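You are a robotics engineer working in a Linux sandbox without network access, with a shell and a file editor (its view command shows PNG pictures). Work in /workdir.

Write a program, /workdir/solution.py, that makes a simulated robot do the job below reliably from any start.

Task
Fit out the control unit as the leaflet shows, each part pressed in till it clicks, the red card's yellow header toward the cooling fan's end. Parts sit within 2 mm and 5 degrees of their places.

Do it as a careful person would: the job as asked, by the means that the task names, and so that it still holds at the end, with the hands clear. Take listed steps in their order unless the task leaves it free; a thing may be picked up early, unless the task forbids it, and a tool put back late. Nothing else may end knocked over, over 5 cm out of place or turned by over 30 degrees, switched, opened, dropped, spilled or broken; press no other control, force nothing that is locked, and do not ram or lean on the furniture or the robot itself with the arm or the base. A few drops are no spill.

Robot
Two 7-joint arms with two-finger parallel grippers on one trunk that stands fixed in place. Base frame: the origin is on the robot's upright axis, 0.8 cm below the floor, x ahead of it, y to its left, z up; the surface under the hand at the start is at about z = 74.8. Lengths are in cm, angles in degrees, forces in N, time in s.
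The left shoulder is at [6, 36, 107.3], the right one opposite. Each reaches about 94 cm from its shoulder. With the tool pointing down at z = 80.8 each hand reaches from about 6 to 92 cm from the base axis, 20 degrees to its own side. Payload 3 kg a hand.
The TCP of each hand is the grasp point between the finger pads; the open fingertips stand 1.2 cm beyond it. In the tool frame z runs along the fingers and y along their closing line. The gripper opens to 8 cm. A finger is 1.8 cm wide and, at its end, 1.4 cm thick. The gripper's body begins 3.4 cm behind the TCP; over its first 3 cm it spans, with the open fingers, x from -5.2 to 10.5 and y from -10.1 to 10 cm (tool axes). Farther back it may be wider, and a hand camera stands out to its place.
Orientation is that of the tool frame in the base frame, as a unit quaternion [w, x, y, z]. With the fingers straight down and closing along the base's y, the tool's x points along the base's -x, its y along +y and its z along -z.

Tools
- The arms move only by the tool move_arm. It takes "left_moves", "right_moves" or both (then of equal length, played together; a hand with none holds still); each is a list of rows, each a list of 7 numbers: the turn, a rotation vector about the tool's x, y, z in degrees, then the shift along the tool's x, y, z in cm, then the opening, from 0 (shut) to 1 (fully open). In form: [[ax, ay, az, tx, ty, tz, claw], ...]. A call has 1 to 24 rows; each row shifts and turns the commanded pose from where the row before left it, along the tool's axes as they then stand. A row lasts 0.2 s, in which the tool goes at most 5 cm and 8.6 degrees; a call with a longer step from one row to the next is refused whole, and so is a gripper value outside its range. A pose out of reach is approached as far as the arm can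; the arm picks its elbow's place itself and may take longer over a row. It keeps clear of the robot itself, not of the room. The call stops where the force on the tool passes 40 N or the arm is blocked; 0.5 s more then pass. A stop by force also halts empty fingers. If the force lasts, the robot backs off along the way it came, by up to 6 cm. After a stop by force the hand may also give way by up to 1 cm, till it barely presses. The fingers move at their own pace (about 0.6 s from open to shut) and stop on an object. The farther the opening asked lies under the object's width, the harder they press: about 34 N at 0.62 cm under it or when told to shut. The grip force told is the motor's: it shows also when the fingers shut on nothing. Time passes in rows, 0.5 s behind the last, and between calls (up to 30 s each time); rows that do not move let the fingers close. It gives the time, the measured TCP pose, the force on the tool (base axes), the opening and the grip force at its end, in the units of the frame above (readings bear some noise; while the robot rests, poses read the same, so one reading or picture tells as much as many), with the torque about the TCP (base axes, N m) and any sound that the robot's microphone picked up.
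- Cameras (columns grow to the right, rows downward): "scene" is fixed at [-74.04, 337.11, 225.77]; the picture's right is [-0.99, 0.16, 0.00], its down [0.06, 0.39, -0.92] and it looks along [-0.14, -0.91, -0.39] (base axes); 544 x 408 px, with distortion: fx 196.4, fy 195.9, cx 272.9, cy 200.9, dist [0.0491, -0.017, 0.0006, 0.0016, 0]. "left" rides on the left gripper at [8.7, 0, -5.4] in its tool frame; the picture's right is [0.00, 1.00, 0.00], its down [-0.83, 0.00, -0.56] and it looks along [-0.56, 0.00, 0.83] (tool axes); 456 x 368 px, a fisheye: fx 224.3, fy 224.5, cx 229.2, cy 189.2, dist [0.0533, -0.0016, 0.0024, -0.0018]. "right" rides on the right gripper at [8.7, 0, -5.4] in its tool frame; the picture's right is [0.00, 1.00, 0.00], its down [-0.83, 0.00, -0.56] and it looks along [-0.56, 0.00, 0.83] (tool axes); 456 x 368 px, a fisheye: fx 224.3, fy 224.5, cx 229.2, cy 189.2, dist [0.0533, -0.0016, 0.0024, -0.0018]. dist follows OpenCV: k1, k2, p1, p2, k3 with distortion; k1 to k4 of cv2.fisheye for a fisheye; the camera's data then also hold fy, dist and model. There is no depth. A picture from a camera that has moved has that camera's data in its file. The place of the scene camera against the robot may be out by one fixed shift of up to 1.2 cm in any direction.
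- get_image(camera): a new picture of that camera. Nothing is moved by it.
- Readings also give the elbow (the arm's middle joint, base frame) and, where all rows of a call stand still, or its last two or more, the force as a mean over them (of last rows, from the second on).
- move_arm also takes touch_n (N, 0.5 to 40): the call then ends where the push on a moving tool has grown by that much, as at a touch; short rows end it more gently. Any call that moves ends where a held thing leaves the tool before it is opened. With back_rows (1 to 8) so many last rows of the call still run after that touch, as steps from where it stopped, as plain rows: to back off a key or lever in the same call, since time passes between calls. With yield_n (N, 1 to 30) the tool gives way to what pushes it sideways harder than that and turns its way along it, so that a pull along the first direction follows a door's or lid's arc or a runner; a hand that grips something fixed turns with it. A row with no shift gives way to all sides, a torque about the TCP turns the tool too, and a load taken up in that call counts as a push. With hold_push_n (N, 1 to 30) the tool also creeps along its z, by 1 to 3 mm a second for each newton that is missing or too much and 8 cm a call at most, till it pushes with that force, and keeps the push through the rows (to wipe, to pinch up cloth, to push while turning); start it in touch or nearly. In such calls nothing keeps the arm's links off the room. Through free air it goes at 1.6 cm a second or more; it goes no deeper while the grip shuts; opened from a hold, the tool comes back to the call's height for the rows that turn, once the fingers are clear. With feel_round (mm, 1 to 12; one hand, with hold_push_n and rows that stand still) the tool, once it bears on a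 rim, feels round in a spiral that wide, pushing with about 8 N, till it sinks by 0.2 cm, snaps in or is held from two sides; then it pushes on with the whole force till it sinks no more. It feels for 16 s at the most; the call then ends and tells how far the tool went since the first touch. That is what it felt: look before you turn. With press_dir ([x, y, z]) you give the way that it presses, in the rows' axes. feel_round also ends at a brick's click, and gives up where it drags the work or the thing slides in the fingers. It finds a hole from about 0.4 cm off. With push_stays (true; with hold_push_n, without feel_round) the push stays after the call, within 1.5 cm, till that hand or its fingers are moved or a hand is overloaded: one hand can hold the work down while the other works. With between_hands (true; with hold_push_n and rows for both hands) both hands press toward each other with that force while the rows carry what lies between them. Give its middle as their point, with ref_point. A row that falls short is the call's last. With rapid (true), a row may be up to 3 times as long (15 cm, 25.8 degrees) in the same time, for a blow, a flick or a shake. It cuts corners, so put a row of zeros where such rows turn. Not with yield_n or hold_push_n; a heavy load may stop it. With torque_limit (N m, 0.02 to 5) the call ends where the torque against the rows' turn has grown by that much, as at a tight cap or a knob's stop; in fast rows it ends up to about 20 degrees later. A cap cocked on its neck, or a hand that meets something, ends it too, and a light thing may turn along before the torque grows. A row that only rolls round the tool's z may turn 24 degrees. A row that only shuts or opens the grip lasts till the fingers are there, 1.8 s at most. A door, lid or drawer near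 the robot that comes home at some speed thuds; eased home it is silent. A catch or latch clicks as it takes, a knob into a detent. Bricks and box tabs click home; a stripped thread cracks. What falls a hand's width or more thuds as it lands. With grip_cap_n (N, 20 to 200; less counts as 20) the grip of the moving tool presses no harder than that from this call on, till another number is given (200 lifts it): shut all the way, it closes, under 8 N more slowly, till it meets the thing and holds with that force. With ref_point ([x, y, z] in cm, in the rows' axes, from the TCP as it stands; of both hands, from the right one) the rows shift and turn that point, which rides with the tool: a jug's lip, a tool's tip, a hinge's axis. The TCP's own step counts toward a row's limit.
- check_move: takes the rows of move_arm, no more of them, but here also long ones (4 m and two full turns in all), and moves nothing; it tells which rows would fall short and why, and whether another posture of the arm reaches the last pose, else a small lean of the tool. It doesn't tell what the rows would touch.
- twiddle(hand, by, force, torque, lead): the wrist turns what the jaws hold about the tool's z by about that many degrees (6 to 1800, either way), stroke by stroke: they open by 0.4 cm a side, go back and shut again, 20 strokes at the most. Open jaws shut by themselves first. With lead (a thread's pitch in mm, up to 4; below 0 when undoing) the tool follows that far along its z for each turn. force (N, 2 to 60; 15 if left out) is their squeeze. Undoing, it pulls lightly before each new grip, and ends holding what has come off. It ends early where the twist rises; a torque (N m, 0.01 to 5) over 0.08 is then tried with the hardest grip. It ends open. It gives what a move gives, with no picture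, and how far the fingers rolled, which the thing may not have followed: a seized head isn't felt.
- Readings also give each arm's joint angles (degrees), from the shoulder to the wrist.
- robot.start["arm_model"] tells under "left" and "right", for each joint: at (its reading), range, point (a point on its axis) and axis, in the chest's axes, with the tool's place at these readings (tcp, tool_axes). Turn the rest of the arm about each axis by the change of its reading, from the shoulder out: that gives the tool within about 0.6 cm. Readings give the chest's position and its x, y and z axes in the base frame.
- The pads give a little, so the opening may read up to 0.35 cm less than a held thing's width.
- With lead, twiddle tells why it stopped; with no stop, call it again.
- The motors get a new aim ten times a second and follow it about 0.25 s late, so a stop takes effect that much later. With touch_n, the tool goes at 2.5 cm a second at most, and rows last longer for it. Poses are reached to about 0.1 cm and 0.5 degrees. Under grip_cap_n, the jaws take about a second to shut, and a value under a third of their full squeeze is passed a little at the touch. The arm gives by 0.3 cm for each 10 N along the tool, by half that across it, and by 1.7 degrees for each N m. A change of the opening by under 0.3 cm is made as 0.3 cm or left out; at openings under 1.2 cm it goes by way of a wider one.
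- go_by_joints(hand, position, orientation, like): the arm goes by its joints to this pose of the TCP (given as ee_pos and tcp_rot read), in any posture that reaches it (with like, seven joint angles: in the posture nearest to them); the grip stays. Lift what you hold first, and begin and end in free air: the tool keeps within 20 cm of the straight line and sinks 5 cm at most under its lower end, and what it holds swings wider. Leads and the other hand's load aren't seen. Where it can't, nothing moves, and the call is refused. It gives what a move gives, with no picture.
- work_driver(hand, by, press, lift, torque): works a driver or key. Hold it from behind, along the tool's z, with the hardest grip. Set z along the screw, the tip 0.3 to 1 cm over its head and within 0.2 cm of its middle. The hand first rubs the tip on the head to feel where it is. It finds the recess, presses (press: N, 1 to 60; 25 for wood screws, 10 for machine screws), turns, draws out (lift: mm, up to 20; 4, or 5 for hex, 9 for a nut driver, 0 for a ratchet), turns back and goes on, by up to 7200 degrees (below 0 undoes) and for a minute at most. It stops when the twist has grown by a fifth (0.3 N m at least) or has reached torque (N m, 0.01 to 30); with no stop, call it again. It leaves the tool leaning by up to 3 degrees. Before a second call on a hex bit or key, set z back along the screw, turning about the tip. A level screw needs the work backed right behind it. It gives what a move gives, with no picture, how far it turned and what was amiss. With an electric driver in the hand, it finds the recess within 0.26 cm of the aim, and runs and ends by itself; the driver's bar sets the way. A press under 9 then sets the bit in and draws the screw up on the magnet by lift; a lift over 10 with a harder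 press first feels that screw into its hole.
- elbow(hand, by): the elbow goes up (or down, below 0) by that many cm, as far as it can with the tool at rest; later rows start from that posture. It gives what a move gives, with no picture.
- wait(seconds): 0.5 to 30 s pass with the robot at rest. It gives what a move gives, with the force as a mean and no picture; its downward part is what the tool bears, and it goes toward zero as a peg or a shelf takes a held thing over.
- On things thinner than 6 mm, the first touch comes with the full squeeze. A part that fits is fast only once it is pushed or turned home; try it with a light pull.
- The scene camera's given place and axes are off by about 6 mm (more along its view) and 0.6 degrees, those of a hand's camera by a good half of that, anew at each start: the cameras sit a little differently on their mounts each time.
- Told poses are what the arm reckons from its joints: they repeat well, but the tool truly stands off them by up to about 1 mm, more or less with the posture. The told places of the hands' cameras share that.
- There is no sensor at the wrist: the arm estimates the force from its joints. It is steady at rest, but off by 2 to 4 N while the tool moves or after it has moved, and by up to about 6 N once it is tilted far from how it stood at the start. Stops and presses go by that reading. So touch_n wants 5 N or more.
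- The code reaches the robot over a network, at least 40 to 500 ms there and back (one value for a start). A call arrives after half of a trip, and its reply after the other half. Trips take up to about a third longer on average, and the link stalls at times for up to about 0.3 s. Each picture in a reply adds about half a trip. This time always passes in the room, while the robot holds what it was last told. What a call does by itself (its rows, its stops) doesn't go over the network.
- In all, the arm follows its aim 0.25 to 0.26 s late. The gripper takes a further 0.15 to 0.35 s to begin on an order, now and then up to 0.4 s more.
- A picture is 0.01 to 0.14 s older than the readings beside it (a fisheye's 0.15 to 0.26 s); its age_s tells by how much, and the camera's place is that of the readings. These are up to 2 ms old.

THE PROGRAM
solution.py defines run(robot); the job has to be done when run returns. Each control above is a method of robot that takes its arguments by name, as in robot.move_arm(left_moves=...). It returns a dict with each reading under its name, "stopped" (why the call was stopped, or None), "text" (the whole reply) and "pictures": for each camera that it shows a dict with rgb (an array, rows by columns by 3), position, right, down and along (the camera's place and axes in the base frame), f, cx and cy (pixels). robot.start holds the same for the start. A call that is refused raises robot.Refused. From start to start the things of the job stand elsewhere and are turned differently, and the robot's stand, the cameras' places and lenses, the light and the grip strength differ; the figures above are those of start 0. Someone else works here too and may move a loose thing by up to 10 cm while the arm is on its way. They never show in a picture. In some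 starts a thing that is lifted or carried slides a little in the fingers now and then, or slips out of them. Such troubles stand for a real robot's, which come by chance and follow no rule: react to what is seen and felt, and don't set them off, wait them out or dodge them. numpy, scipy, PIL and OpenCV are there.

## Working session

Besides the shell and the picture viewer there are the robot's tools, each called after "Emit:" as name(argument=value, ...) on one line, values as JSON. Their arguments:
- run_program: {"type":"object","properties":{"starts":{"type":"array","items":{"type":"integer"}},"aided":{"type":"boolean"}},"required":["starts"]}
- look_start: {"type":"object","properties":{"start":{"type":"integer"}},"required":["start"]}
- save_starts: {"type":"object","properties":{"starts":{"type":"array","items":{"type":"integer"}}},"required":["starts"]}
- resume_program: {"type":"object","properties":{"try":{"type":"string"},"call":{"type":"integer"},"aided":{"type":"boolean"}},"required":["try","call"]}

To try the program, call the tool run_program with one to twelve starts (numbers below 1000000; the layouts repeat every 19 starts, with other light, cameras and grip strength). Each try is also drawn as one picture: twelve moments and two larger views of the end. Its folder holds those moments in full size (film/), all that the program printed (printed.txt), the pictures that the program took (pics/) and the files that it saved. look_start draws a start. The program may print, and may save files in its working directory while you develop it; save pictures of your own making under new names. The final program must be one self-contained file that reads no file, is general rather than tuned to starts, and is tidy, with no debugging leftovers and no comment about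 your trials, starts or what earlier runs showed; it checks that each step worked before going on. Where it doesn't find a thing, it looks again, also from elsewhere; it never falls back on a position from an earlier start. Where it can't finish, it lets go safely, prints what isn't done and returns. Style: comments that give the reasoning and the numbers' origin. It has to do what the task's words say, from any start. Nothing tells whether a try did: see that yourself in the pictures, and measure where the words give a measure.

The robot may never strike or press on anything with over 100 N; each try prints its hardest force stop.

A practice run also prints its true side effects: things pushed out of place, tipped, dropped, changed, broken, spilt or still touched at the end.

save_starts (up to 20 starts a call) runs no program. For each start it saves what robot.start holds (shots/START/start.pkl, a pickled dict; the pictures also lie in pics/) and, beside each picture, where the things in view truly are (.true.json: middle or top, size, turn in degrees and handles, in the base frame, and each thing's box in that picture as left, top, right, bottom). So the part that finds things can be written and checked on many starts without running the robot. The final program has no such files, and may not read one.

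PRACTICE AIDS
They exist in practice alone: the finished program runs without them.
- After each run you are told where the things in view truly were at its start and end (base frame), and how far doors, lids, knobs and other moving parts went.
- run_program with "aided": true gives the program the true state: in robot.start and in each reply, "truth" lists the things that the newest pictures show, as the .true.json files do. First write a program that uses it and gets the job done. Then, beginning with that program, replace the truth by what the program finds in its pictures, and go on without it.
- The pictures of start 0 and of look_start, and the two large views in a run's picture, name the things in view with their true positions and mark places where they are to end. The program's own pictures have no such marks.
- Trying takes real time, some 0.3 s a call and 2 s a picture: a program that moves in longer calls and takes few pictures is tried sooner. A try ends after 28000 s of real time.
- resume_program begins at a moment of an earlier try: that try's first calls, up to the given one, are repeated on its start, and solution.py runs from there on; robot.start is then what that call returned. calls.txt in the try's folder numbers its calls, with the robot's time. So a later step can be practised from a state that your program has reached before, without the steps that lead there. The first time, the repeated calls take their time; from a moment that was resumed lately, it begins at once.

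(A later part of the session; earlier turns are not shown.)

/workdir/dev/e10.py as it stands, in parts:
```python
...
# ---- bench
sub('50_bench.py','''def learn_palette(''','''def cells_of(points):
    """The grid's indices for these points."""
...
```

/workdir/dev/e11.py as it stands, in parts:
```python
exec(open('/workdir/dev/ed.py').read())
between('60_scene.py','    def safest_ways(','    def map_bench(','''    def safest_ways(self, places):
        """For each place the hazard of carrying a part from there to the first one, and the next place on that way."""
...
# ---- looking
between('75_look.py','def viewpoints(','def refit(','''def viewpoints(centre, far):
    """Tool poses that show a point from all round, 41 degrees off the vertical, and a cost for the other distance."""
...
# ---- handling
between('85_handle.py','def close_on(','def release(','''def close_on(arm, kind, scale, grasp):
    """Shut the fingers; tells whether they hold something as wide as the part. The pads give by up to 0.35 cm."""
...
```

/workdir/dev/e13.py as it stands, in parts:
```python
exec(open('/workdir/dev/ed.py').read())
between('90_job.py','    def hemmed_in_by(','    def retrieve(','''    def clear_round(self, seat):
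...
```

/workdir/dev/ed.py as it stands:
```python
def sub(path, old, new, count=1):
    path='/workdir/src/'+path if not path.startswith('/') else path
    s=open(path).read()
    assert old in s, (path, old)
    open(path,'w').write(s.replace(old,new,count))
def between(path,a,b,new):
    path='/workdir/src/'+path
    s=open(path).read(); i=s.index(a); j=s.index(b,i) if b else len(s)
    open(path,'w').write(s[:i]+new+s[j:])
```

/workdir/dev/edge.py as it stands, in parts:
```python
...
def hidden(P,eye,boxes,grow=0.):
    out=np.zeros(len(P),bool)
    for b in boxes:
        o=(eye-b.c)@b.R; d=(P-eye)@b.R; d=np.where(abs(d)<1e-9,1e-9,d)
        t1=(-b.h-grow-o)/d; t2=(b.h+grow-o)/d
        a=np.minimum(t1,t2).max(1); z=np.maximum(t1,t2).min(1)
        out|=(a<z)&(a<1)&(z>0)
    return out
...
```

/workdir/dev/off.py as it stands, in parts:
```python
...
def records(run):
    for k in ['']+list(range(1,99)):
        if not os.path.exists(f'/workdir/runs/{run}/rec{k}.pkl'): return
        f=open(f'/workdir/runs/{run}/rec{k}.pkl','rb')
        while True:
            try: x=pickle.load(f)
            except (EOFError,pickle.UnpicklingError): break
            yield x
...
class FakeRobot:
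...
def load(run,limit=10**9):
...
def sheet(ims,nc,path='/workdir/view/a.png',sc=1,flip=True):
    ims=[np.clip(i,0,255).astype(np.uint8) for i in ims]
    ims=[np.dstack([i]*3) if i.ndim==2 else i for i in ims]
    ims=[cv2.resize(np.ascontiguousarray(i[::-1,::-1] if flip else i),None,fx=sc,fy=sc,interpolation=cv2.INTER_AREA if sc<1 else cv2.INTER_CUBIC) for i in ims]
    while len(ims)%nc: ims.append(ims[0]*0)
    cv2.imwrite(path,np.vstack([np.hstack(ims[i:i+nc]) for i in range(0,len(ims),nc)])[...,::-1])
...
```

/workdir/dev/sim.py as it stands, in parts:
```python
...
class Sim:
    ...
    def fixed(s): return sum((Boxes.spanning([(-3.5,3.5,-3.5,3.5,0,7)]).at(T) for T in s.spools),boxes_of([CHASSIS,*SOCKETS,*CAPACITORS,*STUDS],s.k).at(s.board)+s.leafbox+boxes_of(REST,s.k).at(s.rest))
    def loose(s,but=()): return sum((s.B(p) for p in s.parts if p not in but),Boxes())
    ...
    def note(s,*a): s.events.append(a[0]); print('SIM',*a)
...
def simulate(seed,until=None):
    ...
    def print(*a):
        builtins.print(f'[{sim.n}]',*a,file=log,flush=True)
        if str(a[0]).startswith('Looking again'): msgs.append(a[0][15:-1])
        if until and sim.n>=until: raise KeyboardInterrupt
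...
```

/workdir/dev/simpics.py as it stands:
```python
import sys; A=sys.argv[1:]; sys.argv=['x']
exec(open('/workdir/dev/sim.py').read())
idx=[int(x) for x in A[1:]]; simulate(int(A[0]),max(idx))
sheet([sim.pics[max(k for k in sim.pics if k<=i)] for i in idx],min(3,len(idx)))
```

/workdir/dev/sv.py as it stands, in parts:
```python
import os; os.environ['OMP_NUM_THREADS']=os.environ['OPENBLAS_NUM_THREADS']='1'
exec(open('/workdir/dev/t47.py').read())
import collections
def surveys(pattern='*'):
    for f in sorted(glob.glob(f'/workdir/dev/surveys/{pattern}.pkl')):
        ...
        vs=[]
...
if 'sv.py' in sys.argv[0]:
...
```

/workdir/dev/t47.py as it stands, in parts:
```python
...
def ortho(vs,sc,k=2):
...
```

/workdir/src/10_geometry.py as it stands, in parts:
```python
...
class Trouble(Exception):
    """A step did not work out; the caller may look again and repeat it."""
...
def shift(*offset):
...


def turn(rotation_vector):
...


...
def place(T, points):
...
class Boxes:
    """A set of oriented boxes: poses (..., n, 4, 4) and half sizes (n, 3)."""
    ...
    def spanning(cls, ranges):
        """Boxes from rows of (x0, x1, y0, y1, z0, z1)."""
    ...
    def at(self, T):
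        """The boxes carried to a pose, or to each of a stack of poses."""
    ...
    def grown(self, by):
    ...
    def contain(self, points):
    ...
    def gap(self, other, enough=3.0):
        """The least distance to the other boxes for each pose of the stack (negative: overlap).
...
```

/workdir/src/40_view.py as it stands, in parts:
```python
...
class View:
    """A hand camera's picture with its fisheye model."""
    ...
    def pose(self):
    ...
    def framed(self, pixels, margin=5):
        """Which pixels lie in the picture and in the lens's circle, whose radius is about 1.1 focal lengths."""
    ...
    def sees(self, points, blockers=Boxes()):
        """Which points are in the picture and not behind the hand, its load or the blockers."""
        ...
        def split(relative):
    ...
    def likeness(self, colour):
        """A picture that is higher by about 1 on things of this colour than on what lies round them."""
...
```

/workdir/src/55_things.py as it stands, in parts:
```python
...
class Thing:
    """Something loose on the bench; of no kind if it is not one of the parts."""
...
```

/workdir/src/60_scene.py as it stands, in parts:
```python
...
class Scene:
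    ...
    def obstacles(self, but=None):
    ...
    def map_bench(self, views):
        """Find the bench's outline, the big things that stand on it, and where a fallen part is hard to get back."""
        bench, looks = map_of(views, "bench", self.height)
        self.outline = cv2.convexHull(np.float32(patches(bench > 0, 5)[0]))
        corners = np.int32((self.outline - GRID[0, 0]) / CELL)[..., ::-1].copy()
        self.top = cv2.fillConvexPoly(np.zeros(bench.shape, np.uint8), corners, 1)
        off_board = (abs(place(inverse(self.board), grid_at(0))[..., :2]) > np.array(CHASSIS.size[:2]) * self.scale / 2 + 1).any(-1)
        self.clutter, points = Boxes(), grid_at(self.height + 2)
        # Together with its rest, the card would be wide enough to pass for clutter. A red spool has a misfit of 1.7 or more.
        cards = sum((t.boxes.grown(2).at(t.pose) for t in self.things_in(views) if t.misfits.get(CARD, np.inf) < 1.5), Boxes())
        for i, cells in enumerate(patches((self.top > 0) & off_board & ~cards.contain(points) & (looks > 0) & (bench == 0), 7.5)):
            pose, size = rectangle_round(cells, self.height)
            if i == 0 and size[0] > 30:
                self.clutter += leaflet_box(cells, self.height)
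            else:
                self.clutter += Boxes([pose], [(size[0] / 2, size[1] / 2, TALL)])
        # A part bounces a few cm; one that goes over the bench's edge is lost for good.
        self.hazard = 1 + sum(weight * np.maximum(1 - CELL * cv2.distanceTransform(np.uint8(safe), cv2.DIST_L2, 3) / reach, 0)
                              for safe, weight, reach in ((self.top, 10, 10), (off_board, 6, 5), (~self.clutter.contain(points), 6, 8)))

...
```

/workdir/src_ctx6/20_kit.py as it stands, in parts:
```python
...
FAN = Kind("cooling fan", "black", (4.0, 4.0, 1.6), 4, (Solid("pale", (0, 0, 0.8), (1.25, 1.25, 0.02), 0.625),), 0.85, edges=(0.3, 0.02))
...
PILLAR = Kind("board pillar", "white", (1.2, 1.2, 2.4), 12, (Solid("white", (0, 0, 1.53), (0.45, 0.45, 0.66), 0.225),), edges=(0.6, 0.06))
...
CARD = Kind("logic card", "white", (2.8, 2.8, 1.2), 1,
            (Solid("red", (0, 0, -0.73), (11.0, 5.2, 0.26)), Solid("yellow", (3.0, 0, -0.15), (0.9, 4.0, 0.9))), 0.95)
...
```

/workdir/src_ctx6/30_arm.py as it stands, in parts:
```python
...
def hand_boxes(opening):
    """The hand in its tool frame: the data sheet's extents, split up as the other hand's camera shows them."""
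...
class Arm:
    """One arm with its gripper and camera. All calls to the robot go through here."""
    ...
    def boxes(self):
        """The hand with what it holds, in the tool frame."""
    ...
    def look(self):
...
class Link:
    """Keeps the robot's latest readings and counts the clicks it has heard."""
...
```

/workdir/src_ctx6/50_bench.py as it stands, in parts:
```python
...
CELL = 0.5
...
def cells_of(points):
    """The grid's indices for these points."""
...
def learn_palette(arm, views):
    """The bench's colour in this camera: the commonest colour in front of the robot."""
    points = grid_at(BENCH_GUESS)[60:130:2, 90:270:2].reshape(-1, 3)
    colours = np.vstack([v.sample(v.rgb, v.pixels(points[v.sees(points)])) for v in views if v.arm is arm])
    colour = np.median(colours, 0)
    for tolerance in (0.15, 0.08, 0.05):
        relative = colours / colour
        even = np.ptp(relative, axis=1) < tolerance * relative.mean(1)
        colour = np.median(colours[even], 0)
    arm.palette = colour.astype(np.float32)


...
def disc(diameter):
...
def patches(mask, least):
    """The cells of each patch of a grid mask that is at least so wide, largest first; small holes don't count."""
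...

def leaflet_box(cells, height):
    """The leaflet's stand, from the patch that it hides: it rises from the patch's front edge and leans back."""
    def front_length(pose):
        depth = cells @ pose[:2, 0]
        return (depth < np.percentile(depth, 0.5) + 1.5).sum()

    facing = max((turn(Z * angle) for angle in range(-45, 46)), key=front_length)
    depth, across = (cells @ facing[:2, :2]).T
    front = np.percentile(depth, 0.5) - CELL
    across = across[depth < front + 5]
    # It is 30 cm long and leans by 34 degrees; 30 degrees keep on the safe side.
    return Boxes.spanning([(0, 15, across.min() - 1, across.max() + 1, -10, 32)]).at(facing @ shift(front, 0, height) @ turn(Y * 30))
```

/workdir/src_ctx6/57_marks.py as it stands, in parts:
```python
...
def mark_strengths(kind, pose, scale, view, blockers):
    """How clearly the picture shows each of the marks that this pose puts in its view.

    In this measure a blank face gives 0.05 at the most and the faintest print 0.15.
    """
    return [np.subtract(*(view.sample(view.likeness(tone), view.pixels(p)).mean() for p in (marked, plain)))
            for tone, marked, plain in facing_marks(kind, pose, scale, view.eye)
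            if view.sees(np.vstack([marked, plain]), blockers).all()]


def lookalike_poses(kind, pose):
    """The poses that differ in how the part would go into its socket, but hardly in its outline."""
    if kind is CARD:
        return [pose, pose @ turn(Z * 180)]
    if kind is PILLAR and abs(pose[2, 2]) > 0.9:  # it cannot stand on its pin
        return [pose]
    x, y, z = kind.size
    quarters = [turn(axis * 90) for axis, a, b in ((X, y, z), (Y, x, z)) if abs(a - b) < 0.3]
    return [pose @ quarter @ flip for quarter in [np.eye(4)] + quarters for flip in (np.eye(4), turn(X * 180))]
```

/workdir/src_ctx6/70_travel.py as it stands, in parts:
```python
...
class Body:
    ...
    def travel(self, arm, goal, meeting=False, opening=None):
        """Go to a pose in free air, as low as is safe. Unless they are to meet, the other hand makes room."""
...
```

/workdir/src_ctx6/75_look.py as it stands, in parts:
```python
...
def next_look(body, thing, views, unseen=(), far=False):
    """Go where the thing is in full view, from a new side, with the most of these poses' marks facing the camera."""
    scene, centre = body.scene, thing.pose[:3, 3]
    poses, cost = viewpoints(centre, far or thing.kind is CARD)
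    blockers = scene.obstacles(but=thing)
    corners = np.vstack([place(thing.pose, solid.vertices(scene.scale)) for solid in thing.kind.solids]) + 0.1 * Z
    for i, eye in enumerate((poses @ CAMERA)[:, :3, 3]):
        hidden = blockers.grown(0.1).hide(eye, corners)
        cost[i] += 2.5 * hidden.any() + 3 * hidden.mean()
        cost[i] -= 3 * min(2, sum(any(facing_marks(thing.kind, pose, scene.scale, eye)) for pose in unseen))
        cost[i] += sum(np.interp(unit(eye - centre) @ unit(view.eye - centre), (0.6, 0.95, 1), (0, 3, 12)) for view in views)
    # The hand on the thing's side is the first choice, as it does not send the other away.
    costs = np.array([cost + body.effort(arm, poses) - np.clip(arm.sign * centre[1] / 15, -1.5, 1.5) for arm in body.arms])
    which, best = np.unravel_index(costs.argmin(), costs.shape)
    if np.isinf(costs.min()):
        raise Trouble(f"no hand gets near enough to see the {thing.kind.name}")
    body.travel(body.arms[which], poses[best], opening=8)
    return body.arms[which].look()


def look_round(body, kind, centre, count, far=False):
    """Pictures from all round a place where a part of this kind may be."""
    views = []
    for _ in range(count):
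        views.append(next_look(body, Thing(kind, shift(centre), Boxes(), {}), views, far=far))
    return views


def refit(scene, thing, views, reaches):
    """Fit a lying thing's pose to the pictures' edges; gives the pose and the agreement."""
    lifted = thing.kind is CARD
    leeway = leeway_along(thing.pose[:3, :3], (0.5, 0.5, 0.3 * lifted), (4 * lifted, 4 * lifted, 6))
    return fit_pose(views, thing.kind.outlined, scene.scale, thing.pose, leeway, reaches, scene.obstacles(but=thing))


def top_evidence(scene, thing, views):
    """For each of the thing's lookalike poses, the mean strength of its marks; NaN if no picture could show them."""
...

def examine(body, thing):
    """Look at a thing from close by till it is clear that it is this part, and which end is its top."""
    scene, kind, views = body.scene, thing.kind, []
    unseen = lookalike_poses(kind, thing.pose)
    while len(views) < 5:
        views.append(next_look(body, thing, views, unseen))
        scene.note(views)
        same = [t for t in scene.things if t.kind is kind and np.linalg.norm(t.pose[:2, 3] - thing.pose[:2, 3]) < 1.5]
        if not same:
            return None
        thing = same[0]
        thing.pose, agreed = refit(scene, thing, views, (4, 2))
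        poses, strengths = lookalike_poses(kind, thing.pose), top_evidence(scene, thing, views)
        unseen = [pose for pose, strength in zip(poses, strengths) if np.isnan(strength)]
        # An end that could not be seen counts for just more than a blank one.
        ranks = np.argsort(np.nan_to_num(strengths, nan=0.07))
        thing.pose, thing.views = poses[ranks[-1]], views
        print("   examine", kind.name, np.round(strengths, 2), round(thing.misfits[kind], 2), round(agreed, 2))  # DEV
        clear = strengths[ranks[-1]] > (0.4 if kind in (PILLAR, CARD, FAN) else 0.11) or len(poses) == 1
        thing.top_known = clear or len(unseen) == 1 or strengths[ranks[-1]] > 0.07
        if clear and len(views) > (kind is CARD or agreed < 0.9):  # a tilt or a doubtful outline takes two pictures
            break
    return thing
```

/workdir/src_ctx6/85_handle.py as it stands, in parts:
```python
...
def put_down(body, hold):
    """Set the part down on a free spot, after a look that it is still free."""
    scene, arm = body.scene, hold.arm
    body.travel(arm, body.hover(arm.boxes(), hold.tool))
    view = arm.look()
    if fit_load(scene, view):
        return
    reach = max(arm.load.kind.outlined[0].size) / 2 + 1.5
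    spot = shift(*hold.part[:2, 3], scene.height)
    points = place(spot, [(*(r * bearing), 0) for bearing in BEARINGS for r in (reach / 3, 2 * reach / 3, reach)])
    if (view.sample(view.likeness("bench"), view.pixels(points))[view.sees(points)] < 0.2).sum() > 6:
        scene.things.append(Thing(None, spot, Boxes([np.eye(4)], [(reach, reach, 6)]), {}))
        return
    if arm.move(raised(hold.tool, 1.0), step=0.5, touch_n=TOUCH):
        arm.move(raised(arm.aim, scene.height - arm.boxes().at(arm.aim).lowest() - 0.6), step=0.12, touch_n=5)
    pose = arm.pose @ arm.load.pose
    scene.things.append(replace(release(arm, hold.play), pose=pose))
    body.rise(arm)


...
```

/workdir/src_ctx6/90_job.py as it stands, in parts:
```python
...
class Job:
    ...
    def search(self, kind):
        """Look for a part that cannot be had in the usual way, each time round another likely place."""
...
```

Emit:
save_starts(starts=[140,141,142,143,144,145,146,147,148,149,150,151,152,153,154,155,156,157,158,159])

```text
shots/140: start.pkl, pics/000_scene.true.json, pics/000_right.true.json, pics/000_left.true.json
shots/141: start.pkl, pics/000_scene.true.json, pics/000_right.true.json, pics/000_left.true.json
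shots/142: start.pkl, pics/000_scene.true.json, pics/000_right.true.json, pics/000_left.true.json
shots/143: start.pkl, pics/000_scene.true.json, pics/000_right.true.json, pics/000_left.true.json
shots/144: start.pkl, pics/000_scene.true.json, pics/000_right.true.json, pics/000_left.true.json
shots/145: start.pkl, pics/000_scene.true.json, pics/000_right.true.json, pics/000_left.true.json
shots/146: start.pkl, pics/000_scene.true.json, pics/000_right.true.json, pics/000_left.true.json
shots/147: start.pkl, pics/000_scene.true.json, pics/000_right.true.json, pics/000_left.true.json
shots/148: start.pkl, pics/000_scene.true.json, pics/000_right.true.json, pics/000_left.true.json
shots/149: start.pkl, pics/000_scene.true.json, pics/000_right.true.json, pics/000_left.true.json
shots/150: start.pkl, pics/000_scene.true.json, pics/000_right.true.json, pics/000_left.true.json
shots/151: start.pkl, pics/000_scene.true.json, pics/000_right.true.json, pics/000_left.true.json
shots/152: start.pkl, pics/000_scene.true.json, pics/000_right.true.json, pics/000_left.true.json
shots/153: start.pkl, pics/000_scene.true.json, pics/000_right.true.json, pics/000_left.true.json
shots/154: start.pkl, pics/000_scene.true.json, pics/000_right.true.json, pics/000_left.true.json
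shots/155: start.pkl, pics/000_scene.true.json, pics/000_right.true.json, pics/000_left.true.json
shots/156: start.pkl, pics/000_scene.true.json, pics/000_right.true.json, pics/000_left.true.json
shots/157: start.pkl, pics/000_scene.true.json, pics/000_right.true.json, pics/000_left.true.json
shots/158: start.pkl, pics/000_scene.true.json, pics/000_right.true.json, pics/000_left.true.json
shots/159: start.pkl, pics/000_scene.true.json, pics/000_right.true.json, pics/000_left.true.json
```

```bash
cd /workdir && cat > dev/t59.py <<'EOF'
exec(open('/workdir/dev/off.py').read())
def stats(st):
    link=Link(FakeRobot(st)); out=[]
    for side in('left','right'):
        a=Arm(link,side); v=View(st['pictures'][side],a); learn_palette(a,[v]); m=cv2.erode((v.likeness('bench')>.7).astype(np.uint8),disc(7))>0
        noise=np.std((v.rgb-cv2.GaussianBlur(v.rgb,(0,0),2))[m])/a.palette.mean()*100
        g=v.rgb.mean(2); g1=cv2.GaussianBlur(g,(0,0),.6); g2=cv2.GaussianBlur(g,(0,0),2); G=lambda g:np.hypot(*np.gradient(g)); sel=(G(g2)>6)&v.framed(np.stack(np.meshgrid(np.arange(456),np.arange(368)),-1),15)
        out.append([a.palette.mean(),a.palette[0]/a.palette[2],a.palette[1]/a.palette[[0,2]].mean(),noise,np.percentile((G(g1)/(G(g2)+1e-6))[sel],90)])
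    return out
rows=[]
for s in range(100,160): rows+=[(s,*x) for x in stats(pickle.load(open(f'/workdir/shots/{s}/start.pkl','rb')))]
old=[]
for r in sorted(glob.glob('/workdir/runs/01[5-8]*')): old+=[(int(r.split('start')[1]),*x) for x in stats(next(records(os.path.basename(r)))[2])]
rows,old=np.array(rows),np.array(old)
for j,n in enumerate(('bright','r/b','green','noise','sharp'),1):
    for nm,R in(('new',rows),('old',old)):
        o=R[np.argsort(R[:,j])]; print(n,nm,*[f'{int(r[0])}:{r[j]:.2f}' for r in o[:3]],'...',f'{np.median(R[:,j]):.2f}','...',*[f'{int(r[0])}:{r[j]:.2f}' for r in o[-3:]])
EOF
python3 dev/t59.py 2>&1 | tail -12; cat sim/a.out sim/b.out | grep -v "ok [0-9]* [0-9]*s | $"
```

```text
bright new 134:97.22 132:107.94 138:108.34 ... 144.14 ... 114:193.42 158:196.09 125:197.00
bright old 30:99.41 27:109.51 28:109.71 ... 140.82 ... 26:175.35 51:195.59 51:196.55
r/b new 134:0.67 105:0.68 108:0.70 ... 0.86 ... 156:1.00 141:1.00 142:1.03
r/b old 37:0.70 22:0.72 20:0.73 ... 0.86 ... 34:0.97 23:0.99 35:1.12
green new 134:0.94 102:0.95 155:0.97 ... 1.07 ... 116:1.19 131:1.21 150:1.27
green old 52:1.00 33:1.00 41:1.00 ... 1.06 ... 25:1.15 31:1.16 36:1.18
noise new 158:0.58 133:0.59 155:0.60 ... 1.03 ... 132:1.95 131:1.97 107:2.02
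noise old 23:0.66 52:0.67 22:0.68 ... 1.00 ... 28:1.98 50:2.15 37:2.30
sharp new 110:2.02 155:2.07 139:2.08 ... 2.54 ... 148:3.06 131:3.14 116:3.14
sharp old 41:2.05 55:2.05 26:2.07 ... 2.40 ... 51:2.94 52:3.00 26:3.07
8 ok 672 103s | {'the hand touched something on its way down to the encoder module': 1}
504 ok 760 117s slip slip moved | {'the board is no longer where it was': 1}
505 ok 807 164s slip slip slip | {'the 2-way terminal block is no longer where it was': 1}
506 ok 828 122s moved slip slip moved | 
1501 ok 748 115s slip | {'the 2-way terminal block is no longer where it was': 1}
12 ok 711 170s COLLISION | {'the right hand was stopped on its way': 1}
507 ok 792 121s slip moved slip moved | 
508 ok 754 100s moved slip slip moved slip | 
509 ok 652 93s moved | 
1008 ok 703 100s | {'no hand gets near enough to see the logic card': 1}
```

```bash
cd /workdir && for s in 8 12 1008; do grep -B5 -m1 "Looking again" sim/$s.txt | cut -c1-150; done; cat > dev/simwhy.py <<'EOF'
import sys; A=sys.argv[1:]; sys.argv=['x']
exec(open('/workdir/dev/sim.py').read())
simulate(int(A[0]),int(A[1])); sc=job.scene
for side,a in sim.arms.items():
    H=hand_boxes(a['open']).at(a['pose']); F=sim.fixed(); O=F+sim.loose([a['held'][0]] if a['held'] else [])
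    G=np.array([[H[i:i+1].gap(O[j:j+1]) for j in range(len(O.halves))] for i in range(11)]); i,j=np.unravel_index(G.argmin(),G.shape)
    print(side,a['pose'][:3,3],'hand box',i,'gap',G.min().round(2),'with',j,O.poses[j,:3,3],O.halves[j],'believed',H[i:i+1].gap(sc.obstacles()).round(2))
    if G.min()<.5: print([(t.kind and t.kind.name,t.pose[:3,3].round(1),t.boxes.halves[0]) for t in sc.things if np.linalg.norm(t.pose[:2,3]-O.poses[j,:2,3])<9])
a,b=sim.arms.values(); print('hands',hand_boxes(a['open']).at(a['pose']).gap(hand_boxes(b['open']).at(b['pose'])),'leaf',sim.leaf[:3,3],sim.leaf[:3,1],sc.clutter.poses[0,:3,3],sc.clutter.poses[0,:3,1],sc.clutter.halves[0])
EOF
```

```text
[167]    press {'feel_round': 4} -0.03 1 [-0.  0.] [0, 0, 0]
[169] The orange relay is in.
[173]    examine encoder module [ nan  nan  nan 0.01] 0.22 0.93
[176]    examine encoder module [0.33  nan  nan 0.01] 0.3 0.93
[179]    pick right 1.0 [ 0.    0.01 -0.   -0.12  0.    0.  ] 1.6
[182] Looking again: the hand touched something on its way down to the encoder module.
[89]    examine encoder module [  nan -0.03   nan   nan] 2.14 0.09
[93]    examine encoder module [  nan  0.     nan -0.02] 2.14 0.04
[97]    examine encoder module [nan -0.  0. nan] 2.14 0.08
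[101]    examine encoder module [nan  0. nan -0.] 2.14 0.15
[103] SIM COLLISION thing right_moves [71.68 -4.78 90.01]
[103] Looking again: the right hand was stopped on its way.
[521]    examine 4-way terminal block [-0.56  0.95] 0.26 0.98
[524]    pick left 1.0 [-0.    0.    0.    0.   -0.05 -0.  ] 2.0
[530]    load left 0.88 0.88 [-0.05 -0.    0.03] [ 0.  -0.1 -0. ]
[530]    route left left False 1.9 831.5
[533]    load left 0.93 0.93 [-0.02 -0.    0.02] [ 0.  0. -0.]
[537] Looking again: no hand gets near enough to see the logic card.
```

```bash
cd /workdir && python3 dev/simwhy.py 8 182; python3 dev/simwhy.py 12 103; python3 dev/simpics.py 12 21 89 101; sed -n '/^\[537\]/,+12p' sim/1008.txt | cut -c1-100
```

```text
left [ 54.  58. 104.] hand box 0 gap 3.0 with 0 [56.61 14.81 74.82] [16.17 10.24  0.86] believed 3.0
right [ 86.72 -12.77  83.53] hand box 3 gap 1.37 with 23 [ 95.07 -16.53  77.45] [3.5 3.5 3.5] believed 3.0
hands 3.0 leaf [75.58 17.57 73.95] [-0.23  0.97  0.  ] [86.77 20.81 79.73] [-0.24  0.97  0.  ] [ 7.5  20.65 21.  ]
left [ 54.  58. 104.] hand box 0 gap 3.0 with 0 [53.11 -5.9  74.66] [16.09 10.19  0.86] believed 3.0
right [71.68 -4.78 90.01] hand box 6 gap 0.05 with 19 [79.93 14.45 86.15] [ 0.15 21.   15.  ] believed 1.46
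[]
hands 3.0 leaf [71.45 15.25 73.8 ] [0.09 1.   0.  ] [83.31 16.43 79.59] [0.1  0.99 0.  ] [ 7.5  18.91 21.  ]
[537] Looking again: no hand gets near enough to see the logic card.
[558]    spot 1.47 120 1.0539956591815305
[561]    examine logic card [ 0.43 -0.44] 0.58 0.97
[564]    examine logic card [ 0.43 -0.31] 0.69 0.98
[567]    pick left 0.99 [ 0.   -0.   -0.   -0.03  0.01 -0.01] 0.6
[573]    load left 0.96 0.96 [-0.02 -0.01 -0.05] [ 0.  -0.7  0.1]
[573]    route left left True 0.0 879.3
[577]    load left 0.86 0.86 [ 0.   -0.   -0.01] [ 0.  -0.   0.1]
[577]    board 0.99 [ 0.   -0.   -0.    0.    0.    0.01]
[580]    touch 0.79 0 [-0.2   0.   -0.77 -0.    0.    0.  ]
[581]    press {'feel_round': 4} 0.06 1 [-0.01 -0.01] [0, 0, 0]
[583] The logic card is in.
[586]    examine 3-way terminal block [-0.   -0.01 -0.67  0.93] 0.24 1.0
```

View /workdir/view/a.png

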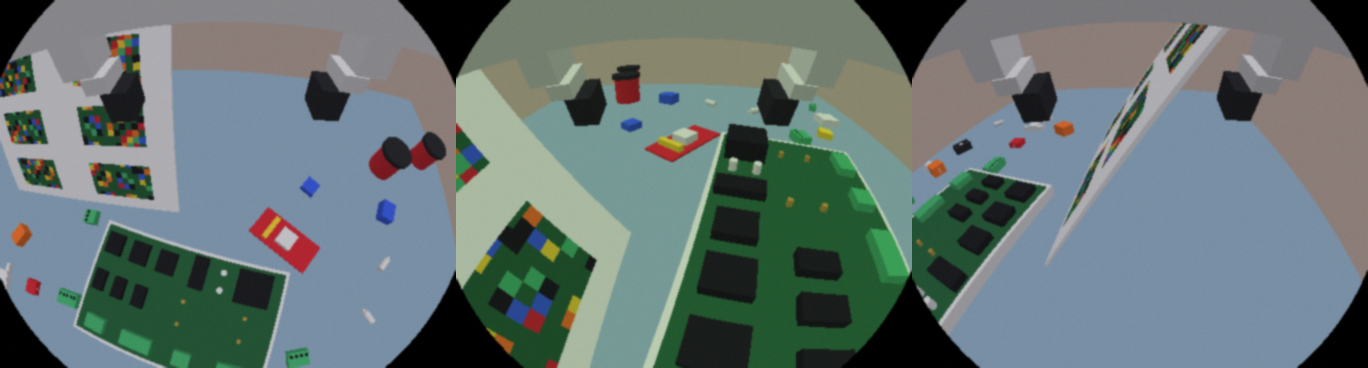

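```bash
cd /workdir && cat runs/01[5-8]*/log.txt | grep examine | awk '{print $NF, $(NF-1), $3, $4}' | sort -n | head -14 | tr '\n' '|'; echo; cat sim/a.out sim/b.out | grep -v "ok [0-9]* [0-9]*s | $" | grep "^15\|FAIL\|^100[9]\|^101"; pgrep -f sim.py
```

```text
0.07 1.1 board pillar|0.13 1.1 board pillar|0.18 nan] red fuse|0.2 ] 5-way terminal|0.2 nan] blue fuse|0.21 0.36] orange relay|0.21 0.56] 3-way terminal|0.21 0.61] 4-way terminal|0.22 0.01] blue fuse|0.23 -0.59] 2-way terminal|0.23 0.01] yellow fuse|0.23 0.41] red fuse|0.23 nan] orange relay|0.24 0.64] 2-way terminal|
1501 ok 748 115s slip | {'the 2-way terminal block is no longer where it was': 1}
1502 ok 772 158s | {'the 3-way terminal block is no longer where it was': 1}
1504 FAIL 17 680 104s COLLISION COLLISION COLLISION moved COLLISION COLLISION | {'the left hand was stopped on its way': 5, 'no orange relay is in sight': 5}
1505 FAIL 4 656 135s | {'the 3-way terminal block did not click in': 1, 'no spot on the bench is free': 1, 'there is nowhere to put the 3-way terminal block': 8}
5204
5206
```

```bash
cd /workdir && cat runs/018*/log.txt | grep examine | awk '{print $NF, $(NF-1), $3, $4}' | sort -n | head -12 | tr '\n' '|'; echo; head -22 sim/1504.txt | cut -c1-110; grep -B14 -A12 -m1 "Looking again" sim/1505.txt | cut -c1-110;  grep -B4 -m1 "Looking again" sim/1502.txt | cut -c1-110; grep -B4 -m1 "Looking again" sim/1501.txt | cut -c1-110
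```

```text
0.6 0.31 board pillar|0.6 0.34 board pillar|0.6 0.98 board pillar|0.63 0.61 board pillar|0.63 0.79 board pillar|0.65 1.03 board pillar|0.67 0.47 board pillar|0.68 0.32 board pillar|0.69 0.38 board pillar|0.69 0.68 board pillar|0.69 0.84 board pillar|0.7 0.79 board pillar|
[21]    spot 1.71 93 1.04
[82]    spot 1.8 93 1.0103370968961762
[97]    locate orange relay [81.4 15.5 79.1] 0.18
[102] SIM COLLISION thing left_moves [80.27 16.92 88.63]
[102] Looking again: the left hand was stopped on its way.
[123]    spot 1.85 93 1.0103370968961762
[144]    spot 1.83 93 1.0103370968961762
[158]    locate orange relay [46.  32.2 74.7] 0.55
[174]    located [45.66 33.11 74.52] [0.01 0.77 0.64] 0.22
[174]    locate orange relay [79.2 17.4 76.3] 0.16
[178] SIM COLLISION thing left_moves [76.25 19.9  87.56]
[178] Looking again: the left hand was stopped on its way.
[199]    spot 1.8 93 1.0103370968961762
[220]    spot 1.86 93 1.0103370968961762
[235]    locate orange relay [43.8  2.3 80.3] 0.0
[235] Looking again: no orange relay is in sight.
[256]    spot 1.83 93 1.0103370968961762
[277]    spot 1.8 93 1.0103370968961762
[291]    locate orange relay [78.8 17.8 76.7] 0.09
[291] Looking again: no orange relay is in sight.
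[313]    spot 1.85 93 1.0103370968961762
[334]    spot 1.82 93 1.0103370968961762
[609]    load left 0.19 0.9 [-0.38  0.   -0.19] [-0.  -2.9  0. ]
[609]    route left left True 0.8 917.4
[612]    load left 0.9 0.9 [-0.01  0.    0.01] [ 0.  -0.6  0. ]
[612]    board 0.99 [-0.03 -0.05  0.    0.    0.    0.1 ]
[615]    touch 0.41 0 [ 0.22  0.   -0.34  0.   -0.   -0.  ]
[616]    press {} 0.41 0 [0.22 0.  ] [0, 0, 0]
[617]    press {'feel_round': 4} 0.41 0 [0.22 0.  ] [0, 0, 0]
[618]    press {} 0.41 0 [0.22 0.  ] [0, 0, 0]
[621]    load left 0.9 0.9 [-0.  0. -0.] [ 0. -0. -0.]
[621]    board 0.97 [-0.01  0.01  0.01  0.    0.   -0.04]
[624]    touch 0.4 0 [ 0.22  0.   -0.33  0.   -0.   -0.  ]
[625]    press {} 0.4 0 [0.22 0.  ] [0, 0, 0]
[626]    press {'feel_round': 4} 0.4 0 [0.22 0.  ] [0, 0, 0]
[627]    press {} 0.4 0 [0.22 0.  ] [0, 0, 0]
[628] Looking again: the 3-way terminal block did not click in.
[628]    route left left False 1.5 942.5
[631]    load left 0.9 0.9 [ 0. -0. -0.] [-0.  0.  0.]
[631]    route left left False 2.4 945.3
[634]    load left 0.87 0.87 [ 0. -0.  0.] [-0.  0.  0.]
[634]    route left left False 2.6 948.7
[639]    load left 0.9 0.9 [-0.  0. -0.] [-0. -0.  0.]
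[639]    route left left False 2.0 960.9
[642]    load left 0.9 0.9 [ 0. -0.  0.] [-0.  0.  0.]
[642]    route left left False 3.3 966.1
[645]    load left 0.9 0.9 [-0.  0.  0.] [-0. -0.  0.]
[645]    route left left False 2.4 971.1
[648]    load left 0.9 0.9 [-0.  0. -0.] [-0. -0.  0.]
[598]    route left left False 1.7 908.1
[601]    load left 1.0 1.0 [-0.01  0.    0.02] [-0.  -0.2  0. ]
[608]    examine 3-way terminal block [ 0.18 -0.09  0.03 -0.01] 0.31 0.98
[612]    pick left 0.89 [-0.01  0.    0.88  0.   -0.07 -0.  ] 0.0
[612] Looking again: the 3-way terminal block is no longer where it was.
[659]    route right right False 1.7 1035.4
[662]    load right 1.0 1.0 [-0.05 -0.    0.03] [-0.  -0.4  0. ]
[669]    examine 2-way terminal block [-0.14  0.28] 0.24 1.0
[673]    pick right 0.83 [-0.01  0.    0.91 -0.    0.25  0.  ] 0.0
[673] Looking again: the 2-way terminal block is no longer where it was.
```

```bash
cd /workdir && python3 - <<'EOF'
exec(open('dev/ed.py').read())
between('50_bench.py','def leaflet_box(',None,'''def leaflet_box(cells, hidden, height):
    """The leaflet's stand, from its patch in the map of where the bench is hidden: it rises from the front edge and leans back."""
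    def front_length(pose):
        depth = cells @ pose[:2, 0]
        return (depth < np.percentile(depth, 0.5) + 1.5).sum()

    def end(start, way):
        """The patch's corners are rounded, so follow the map along the foot; 2 cm more are for safety."""
        steps = start + way * np.arange(0, 6, CELL)
        on = hidden[cells_of(place(facing, [(front + 1.5, step, 0) for step in steps[1:]]))]
        return steps[np.argmin(np.r_[on, False])] + 2 * way

    facing = max((turn(Z * angle) for angle in range(-45, 46)), key=front_length)
    depth, across = (cells @ facing[:2, :2]).T
    front = np.percentile(depth, 0.5) - CELL
    across = across[depth < front + 2]
    # It is 30 cm long and leans by 34 degrees; 30 degrees keep on the safe side.
    box = Boxes.spanning([(0, 15, end(across.min(), -1), end(across.max(), 1), -10, 32)])
    return box.at(facing @ shift(front, 0, height) @ turn(Y * 30))


''')
sub('60_scene.py',"""        for i, cells in enumerate(patches((self.top > 0) & off_board & ~cards.contain(points) & (looks > 0) & (bench == 0), 7.5)):""",
"""        hidden = (self.top > 0) & off_board & ~cards.contain(points) & (looks > 0) & (bench == 0)
        for i, cells in enumerate(patches(hidden, 7.5)):""")
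sub('60_scene.py',"leaflet_box(cells, self.height)","leaflet_box(cells, hidden, self.height)")
EOF
cat > dev/t60.py <<'EOF'
exec(open('/workdir/dev/sv.py').read())
for name,sc,vs in surveys():
    sc.map_bench(vs); lf=sc.clutter.poses[0]; h=sc.clutter.halves[0]
    print(int(name.split('_')[1])%19,*place(lf,[(-h[0],s*h[1],-11) for s in(-1,1)])[:,:2].ravel().round(1),'w',round(2*h[1],1))
EOF
python3 dev/t60.py | sort -n -s -k1,1 | tr '\n' '|'; cat > dev/simmap.py <<'EOF'
import sys; A=sys.argv[1:]; sys.argv=['x']
exec(open('/workdir/dev/t47.py').read()); exec(open('/workdir/dev/sim.py').read().replace("exec(open('/workdir/dev/off.py').read())",""))
ims=[]; ov=overview
def overview(*a):
    global last
    last=ov(*a); return last
for seed,n in zip(A[::2],A[1::2]):
    simulate(int(seed),int(n)); ims.append(ortho(last,job.scene)[40:400,100:660])
sheet(ims,min(2,len(ims)),sc=1.2)
EOF
python3 dev/simmap.py 1504 97
```

```text
0 84.6 -9.0 85.4 34.0 w 43.0|0 84.6 -9.0 85.4 34.0 w 43.0|1 87.5 -22.8 93.1 22.7 w 45.8|1 87.5 -22.8 93.1 22.7 w 45.8|2 74.3 -0.7 70.3 45.3 w 46.2|3 85.1 -0.9 88.2 43.1 w 44.1|3 85.3 -0.9 88.4 43.1 w 44.1|3 84.8 -0.8 88.7 43.1 w 44.1|4 82.9 13.7 86.8 58.2 w 44.7|5 75.1 -18.3 88.5 23.0 w 43.4|5 74.8 -18.2 89.0 23.0 w 43.6|6 77.9 -20.3 83.5 25.7 w 46.3|7 77.1 -15.0 88.1 28.8 w 45.2|7 77.1 -15.0 88.1 28.8 w 45.2|7 77.1 -15.0 88.0 28.8 w 45.2|7 77.1 -15.0 88.0 28.8 w 45.2|7 77.1 -15.0 88.1 28.8 w 45.2|8 80.2 -3.3 69.4 40.1 w 44.7|9 73.5 -28.2 81.1 19.8 w 48.6|10 90.8 -0.9 93.9 43.1 w 44.1|11 76.3 -10.7 82.7 34.7 w 45.9|12 88.2 -22.7 81.0 22.7 w 46.0|12 88.2 -22.7 81.0 22.7 w 46.0|13 81.8 7.6 67.2 49.7 w 44.6|13 81.8 7.6 67.5 49.3 w 44.1|13 81.8 7.6 67.2 49.7 w 44.6|13 81.8 8.1 67.6 49.3 w 43.6|13 81.9 8.0 67.6 49.3 w 43.7|14 74.6 17.9 70.6 64.3 w 46.6|14 74.6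 17.9 70.6 63.8 w 46.2|14 74.6 17.9 70.6 64.3 w 46.6|14 74.7 17.9 70.6 64.3 w 46.6|14 74.9 17.8 70.8 64.4 w 46.7|14 74.9 17.9 70.9 63.8 w 46.1|14 74.9 17.8 70.8 64.4 w 46.7|14 74.9 17.9 70.8 64.4 w 46.7|14 74.9 17.9 70.9 63.8 w 46.1|14 74.8 17.8 70.8 64.4 w 46.7|14 74.9 17.8 70.8 64.4 w 46.7|15 69.8 9.8 65.7 56.4 w 46.7|15 69.8 9.8 65.8 56.4 w 46.7|15 69.8 9.8 65.6 56.8 w 47.2|15 69.8 9.8 65.7 56.4 w 46.7|15 69.8 9.8 65.8 56.4 w 46.7|15 69.8 9.8 65.6 56.8 w 47.2|15 70.0 9.8 65.1 56.3 w 46.7|15 70.2 9.8 65.3 56.3 w 46.7|16 74.1 -18.5 74.8 25.5 w 44.0|17 87.4 4.3 81.8 50.3 w 46.3|17 87.0 4.3 82.3 49.8 w 45.8|17 87.0 4.3 82.1 50.3 w 46.2|17 87.4 4.3 81.9 49.8 w 45.8|17 87.0 4.3 82.2 50.3 w 46.3|17 87.1 4.3 81.5 49.8 w 45.8|17 87.2 3.8 81.6 49.8 w 46.3|17 87.1 4.3 81.5 50.3 w 46.3|18 91.1 -26.8 95.1 18.1 w 45.2|18 91.1 -26.8 95.1 18.1 w 45.2|
```

View /workdir/view/a.png

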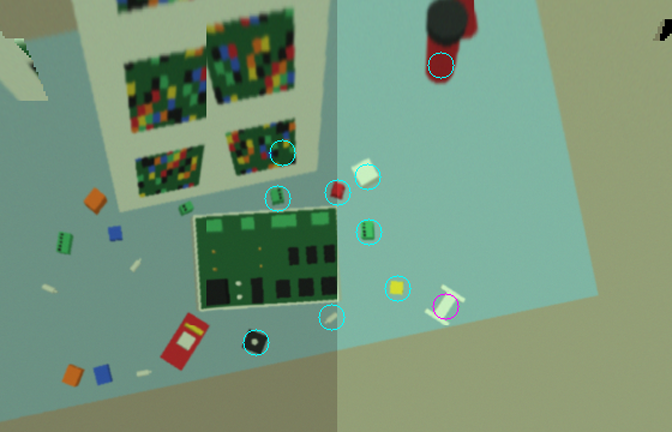

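```bash
cd /workdir && python3 - <<'EOF'
exec(open('dev/ed.py').read())
sub('50_bench.py','''"""The patch's corners are rounded, so follow the map along the foot; 2 cm more are for safety."""''','''"""The patch's corners are rounded, so follow the map along the foot; 1 cm more is for safety."""''')
sub('50_bench.py',"False])] + 2 * way","False])] + way")
sub('50_bench.py','''"""The bench's colour in this camera: the commonest colour in front of the robot."""''','''"""The bench's colour in this camera: it is brighter than the circuit board, and bluer than the floor and the leaflet."""''')
sub('50_bench.py',"""    colour = np.median(colours, 0)
    for tol""","""    bright = colours[colours.sum(1) > np.percentile(colours.sum(1), 25)]
    colour = np.median(bright[np.argsort(bright[:, 0] / (bright[:, 2] + 1))[:len(bright) // 3]], 0)
    for tol""")
between('75_look.py',"    if np.isinf(costs.min()):","def refit(",'''    if np.isinf(costs.min()):
        return None
    body.travel(body.arms[which], poses[best], opening=8)
    return body.arms[which].look()


def look_round(body, kind, centre, count, far=False):
    """Pictures from all round a place where a part of this kind may be."""
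    views = []
    for _ in range(count):
        views.append(next_look(body, Thing(kind, shift(centre), Boxes(), {}), views, far=far))
        if not views[-1]:
            raise Trouble(f"no hand gets near enough to see the {kind.name}")
    return views


''')
sub('75_look.py','''"""Go where the thing is in full view, from a new side, with the most of these poses' marks facing the camera."""''',
'''"""A picture of the whole thing from a new side, facing the most of these poses' marks; None if no hand gets near."""''')
between('75_look.py',"def examine(",None,'''def examine(body, thing):
    """Look at a thing from close by till it is clear how it lies and which end is its top; None if it is not that part."""
    scene, kind, views = body.scene, thing.kind, []
    unseen = lookalike_poses(kind, thing.pose)
    while len(views) < 5:
        views.append(next_look(body, thing, views, unseen))
        if not views[-1]:
            return None
        scene.note(views)
        same = [t for t in scene.things if t.kind is kind and np.linalg.norm(t.pose[:2, 3] - thing.pose[:2, 3]) < 1.5]
        if not same:
            return None
        thing = same[0]
        thing.pose, agreed = refit(scene, thing, views, (4, 2))
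        if agreed < 0.25 and len(views) > 1:  # even a pillar's faint outline gives 0.6
            return None
        poses, strengths = lookalike_poses(kind, thing.pose), top_evidence(scene, thing, views)
        # An end that could not be seen counts for just more than a blank one.
        best = np.argmax(np.nan_to_num(strengths, nan=0.07))
        print("   examine", kind.name, np.round(strengths, 2), round(thing.misfits[kind], 2), round(agreed, 2))  # DEV
        clear = strengths[best] > (0.4 if kind.ways or kind in (PILLAR, CARD, FAN) else 0.11) or len(poses) == 1
        unseen = [pose for pose, strength in zip(poses, strengths) if np.isnan(strength) and not clear]
        thing.pose, thing.views, thing.top_known = poses[best], views, clear or len(unseen) == 1 or strengths[best] > 0.07
        if clear and len(views) > 1:  # from one side alone, a part that stands can look like one that lies
            break
    return thing


''')
sub('85_handle.py',"[view.sees(points)] < 0.2).sum() > 6:","[view.sees(points, view.held.grown(1.0))] < 0.2).sum() > 6:")
EOF
cat runs/01[678]*/log.txt | grep "examine.*way" | python3 -c "
import sys,re,numpy as np
v=[np.nanmax([float(x) for x in re.search(r'block \[(.*)\]',l).group(1).split()]+[-9]) for l in sys.stdin]
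print(np.sort(v)[:40])"; pkill -f dev/sim.py; cat sim/a.out sim/b.out | grep "^150[36]"; python3 - <<'EOF'
exec(open('/workdir/dev/sv.py').read())
print([round(float(abs(old/a.palette-1).max()),2) for name,sc,vs in surveys('*_00[12]?') for a in {v.arm for v in vs} for old in [a.palette] if learn_palette(a,vs) is None])
EOF
```

```text
[0.26 0.28 0.4  0.42 0.43 0.44 0.44 0.45 0.45 0.46 0.46 0.46 0.46 0.46
 0.47 0.47 0.47 0.47 0.48 0.48 0.48 0.48 0.48 0.48 0.48 0.49 0.49 0.49
 0.49 0.49 0.49 0.49 0.5  0.5  0.5  0.51 0.51 0.51 0.51 0.52]
1503 ok 907 186s slip moved slip slip slip | 
1506 ok 761 120s slip moved slip slip | 
[0.0, 0.0, 0.0, 0.0, 0.0, 0.0, 0.02, 0.06, 0.0, 0.0, 0.0, 0.0, 0.0, 0.0, 0.0, 0.0, 0.0, 0.0, 0.0, 0.0, 0.0, 0.0, 0.0, 0.0, 0.0, 0.0, 0.0, 0.0, 0.0, 0.0, 0.0, 0.0, 0.0, 0.0, 0.0, 0.0, 0.0, 0.0, 0.0, 0.0, 0.0, 0.0, 0.0, 0.0, 0.0, 0.0, 0.0, 0.0, 0.0, 0.0, 0.0, 0.0, 0.0, 0.0]
```

```bash
cd /workdir && python3 - <<'EOF'
exec(open('dev/ed.py').read())
sub('75_look.py',"strengths[best] > (0.4 if kind.ways or kind in (PILLAR, CARD, FAN) else 0.11) or","strengths[best] > telling_strength(kind) or")
sub('57_marks.py','''    """How clearly the picture shows each of the marks that this pose puts in its view.

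    In this measure a blank face gives 0.05 at the most and the faintest print 0.15.
    """''','''    """How clearly the picture shows each of the marks that this pose puts in its view."""''')
sub('57_marks.py','def lookalike_poses(','''def telling_strength(kind):
    """A blank face gives 0.05 at the most, faint print 0.15, wire entries about 0.5 and the other marks more."""
    return 0.4 if kind in (PILLAR, CARD, FAN) else 0.25 if kind.ways else 0.11


def lookalike_poses(''')
EOF
dev/build.sh
(nohup python3 dev/sim.py 1504 1505 12 1502 1507 1508 1509 1510 1511 1512 1513 1514 1515 1516 1517 1518 1519 1520 510 511 512 513 514 515 > sim/a.out 2>&1 &)
```

```text
2213 solution.py
```

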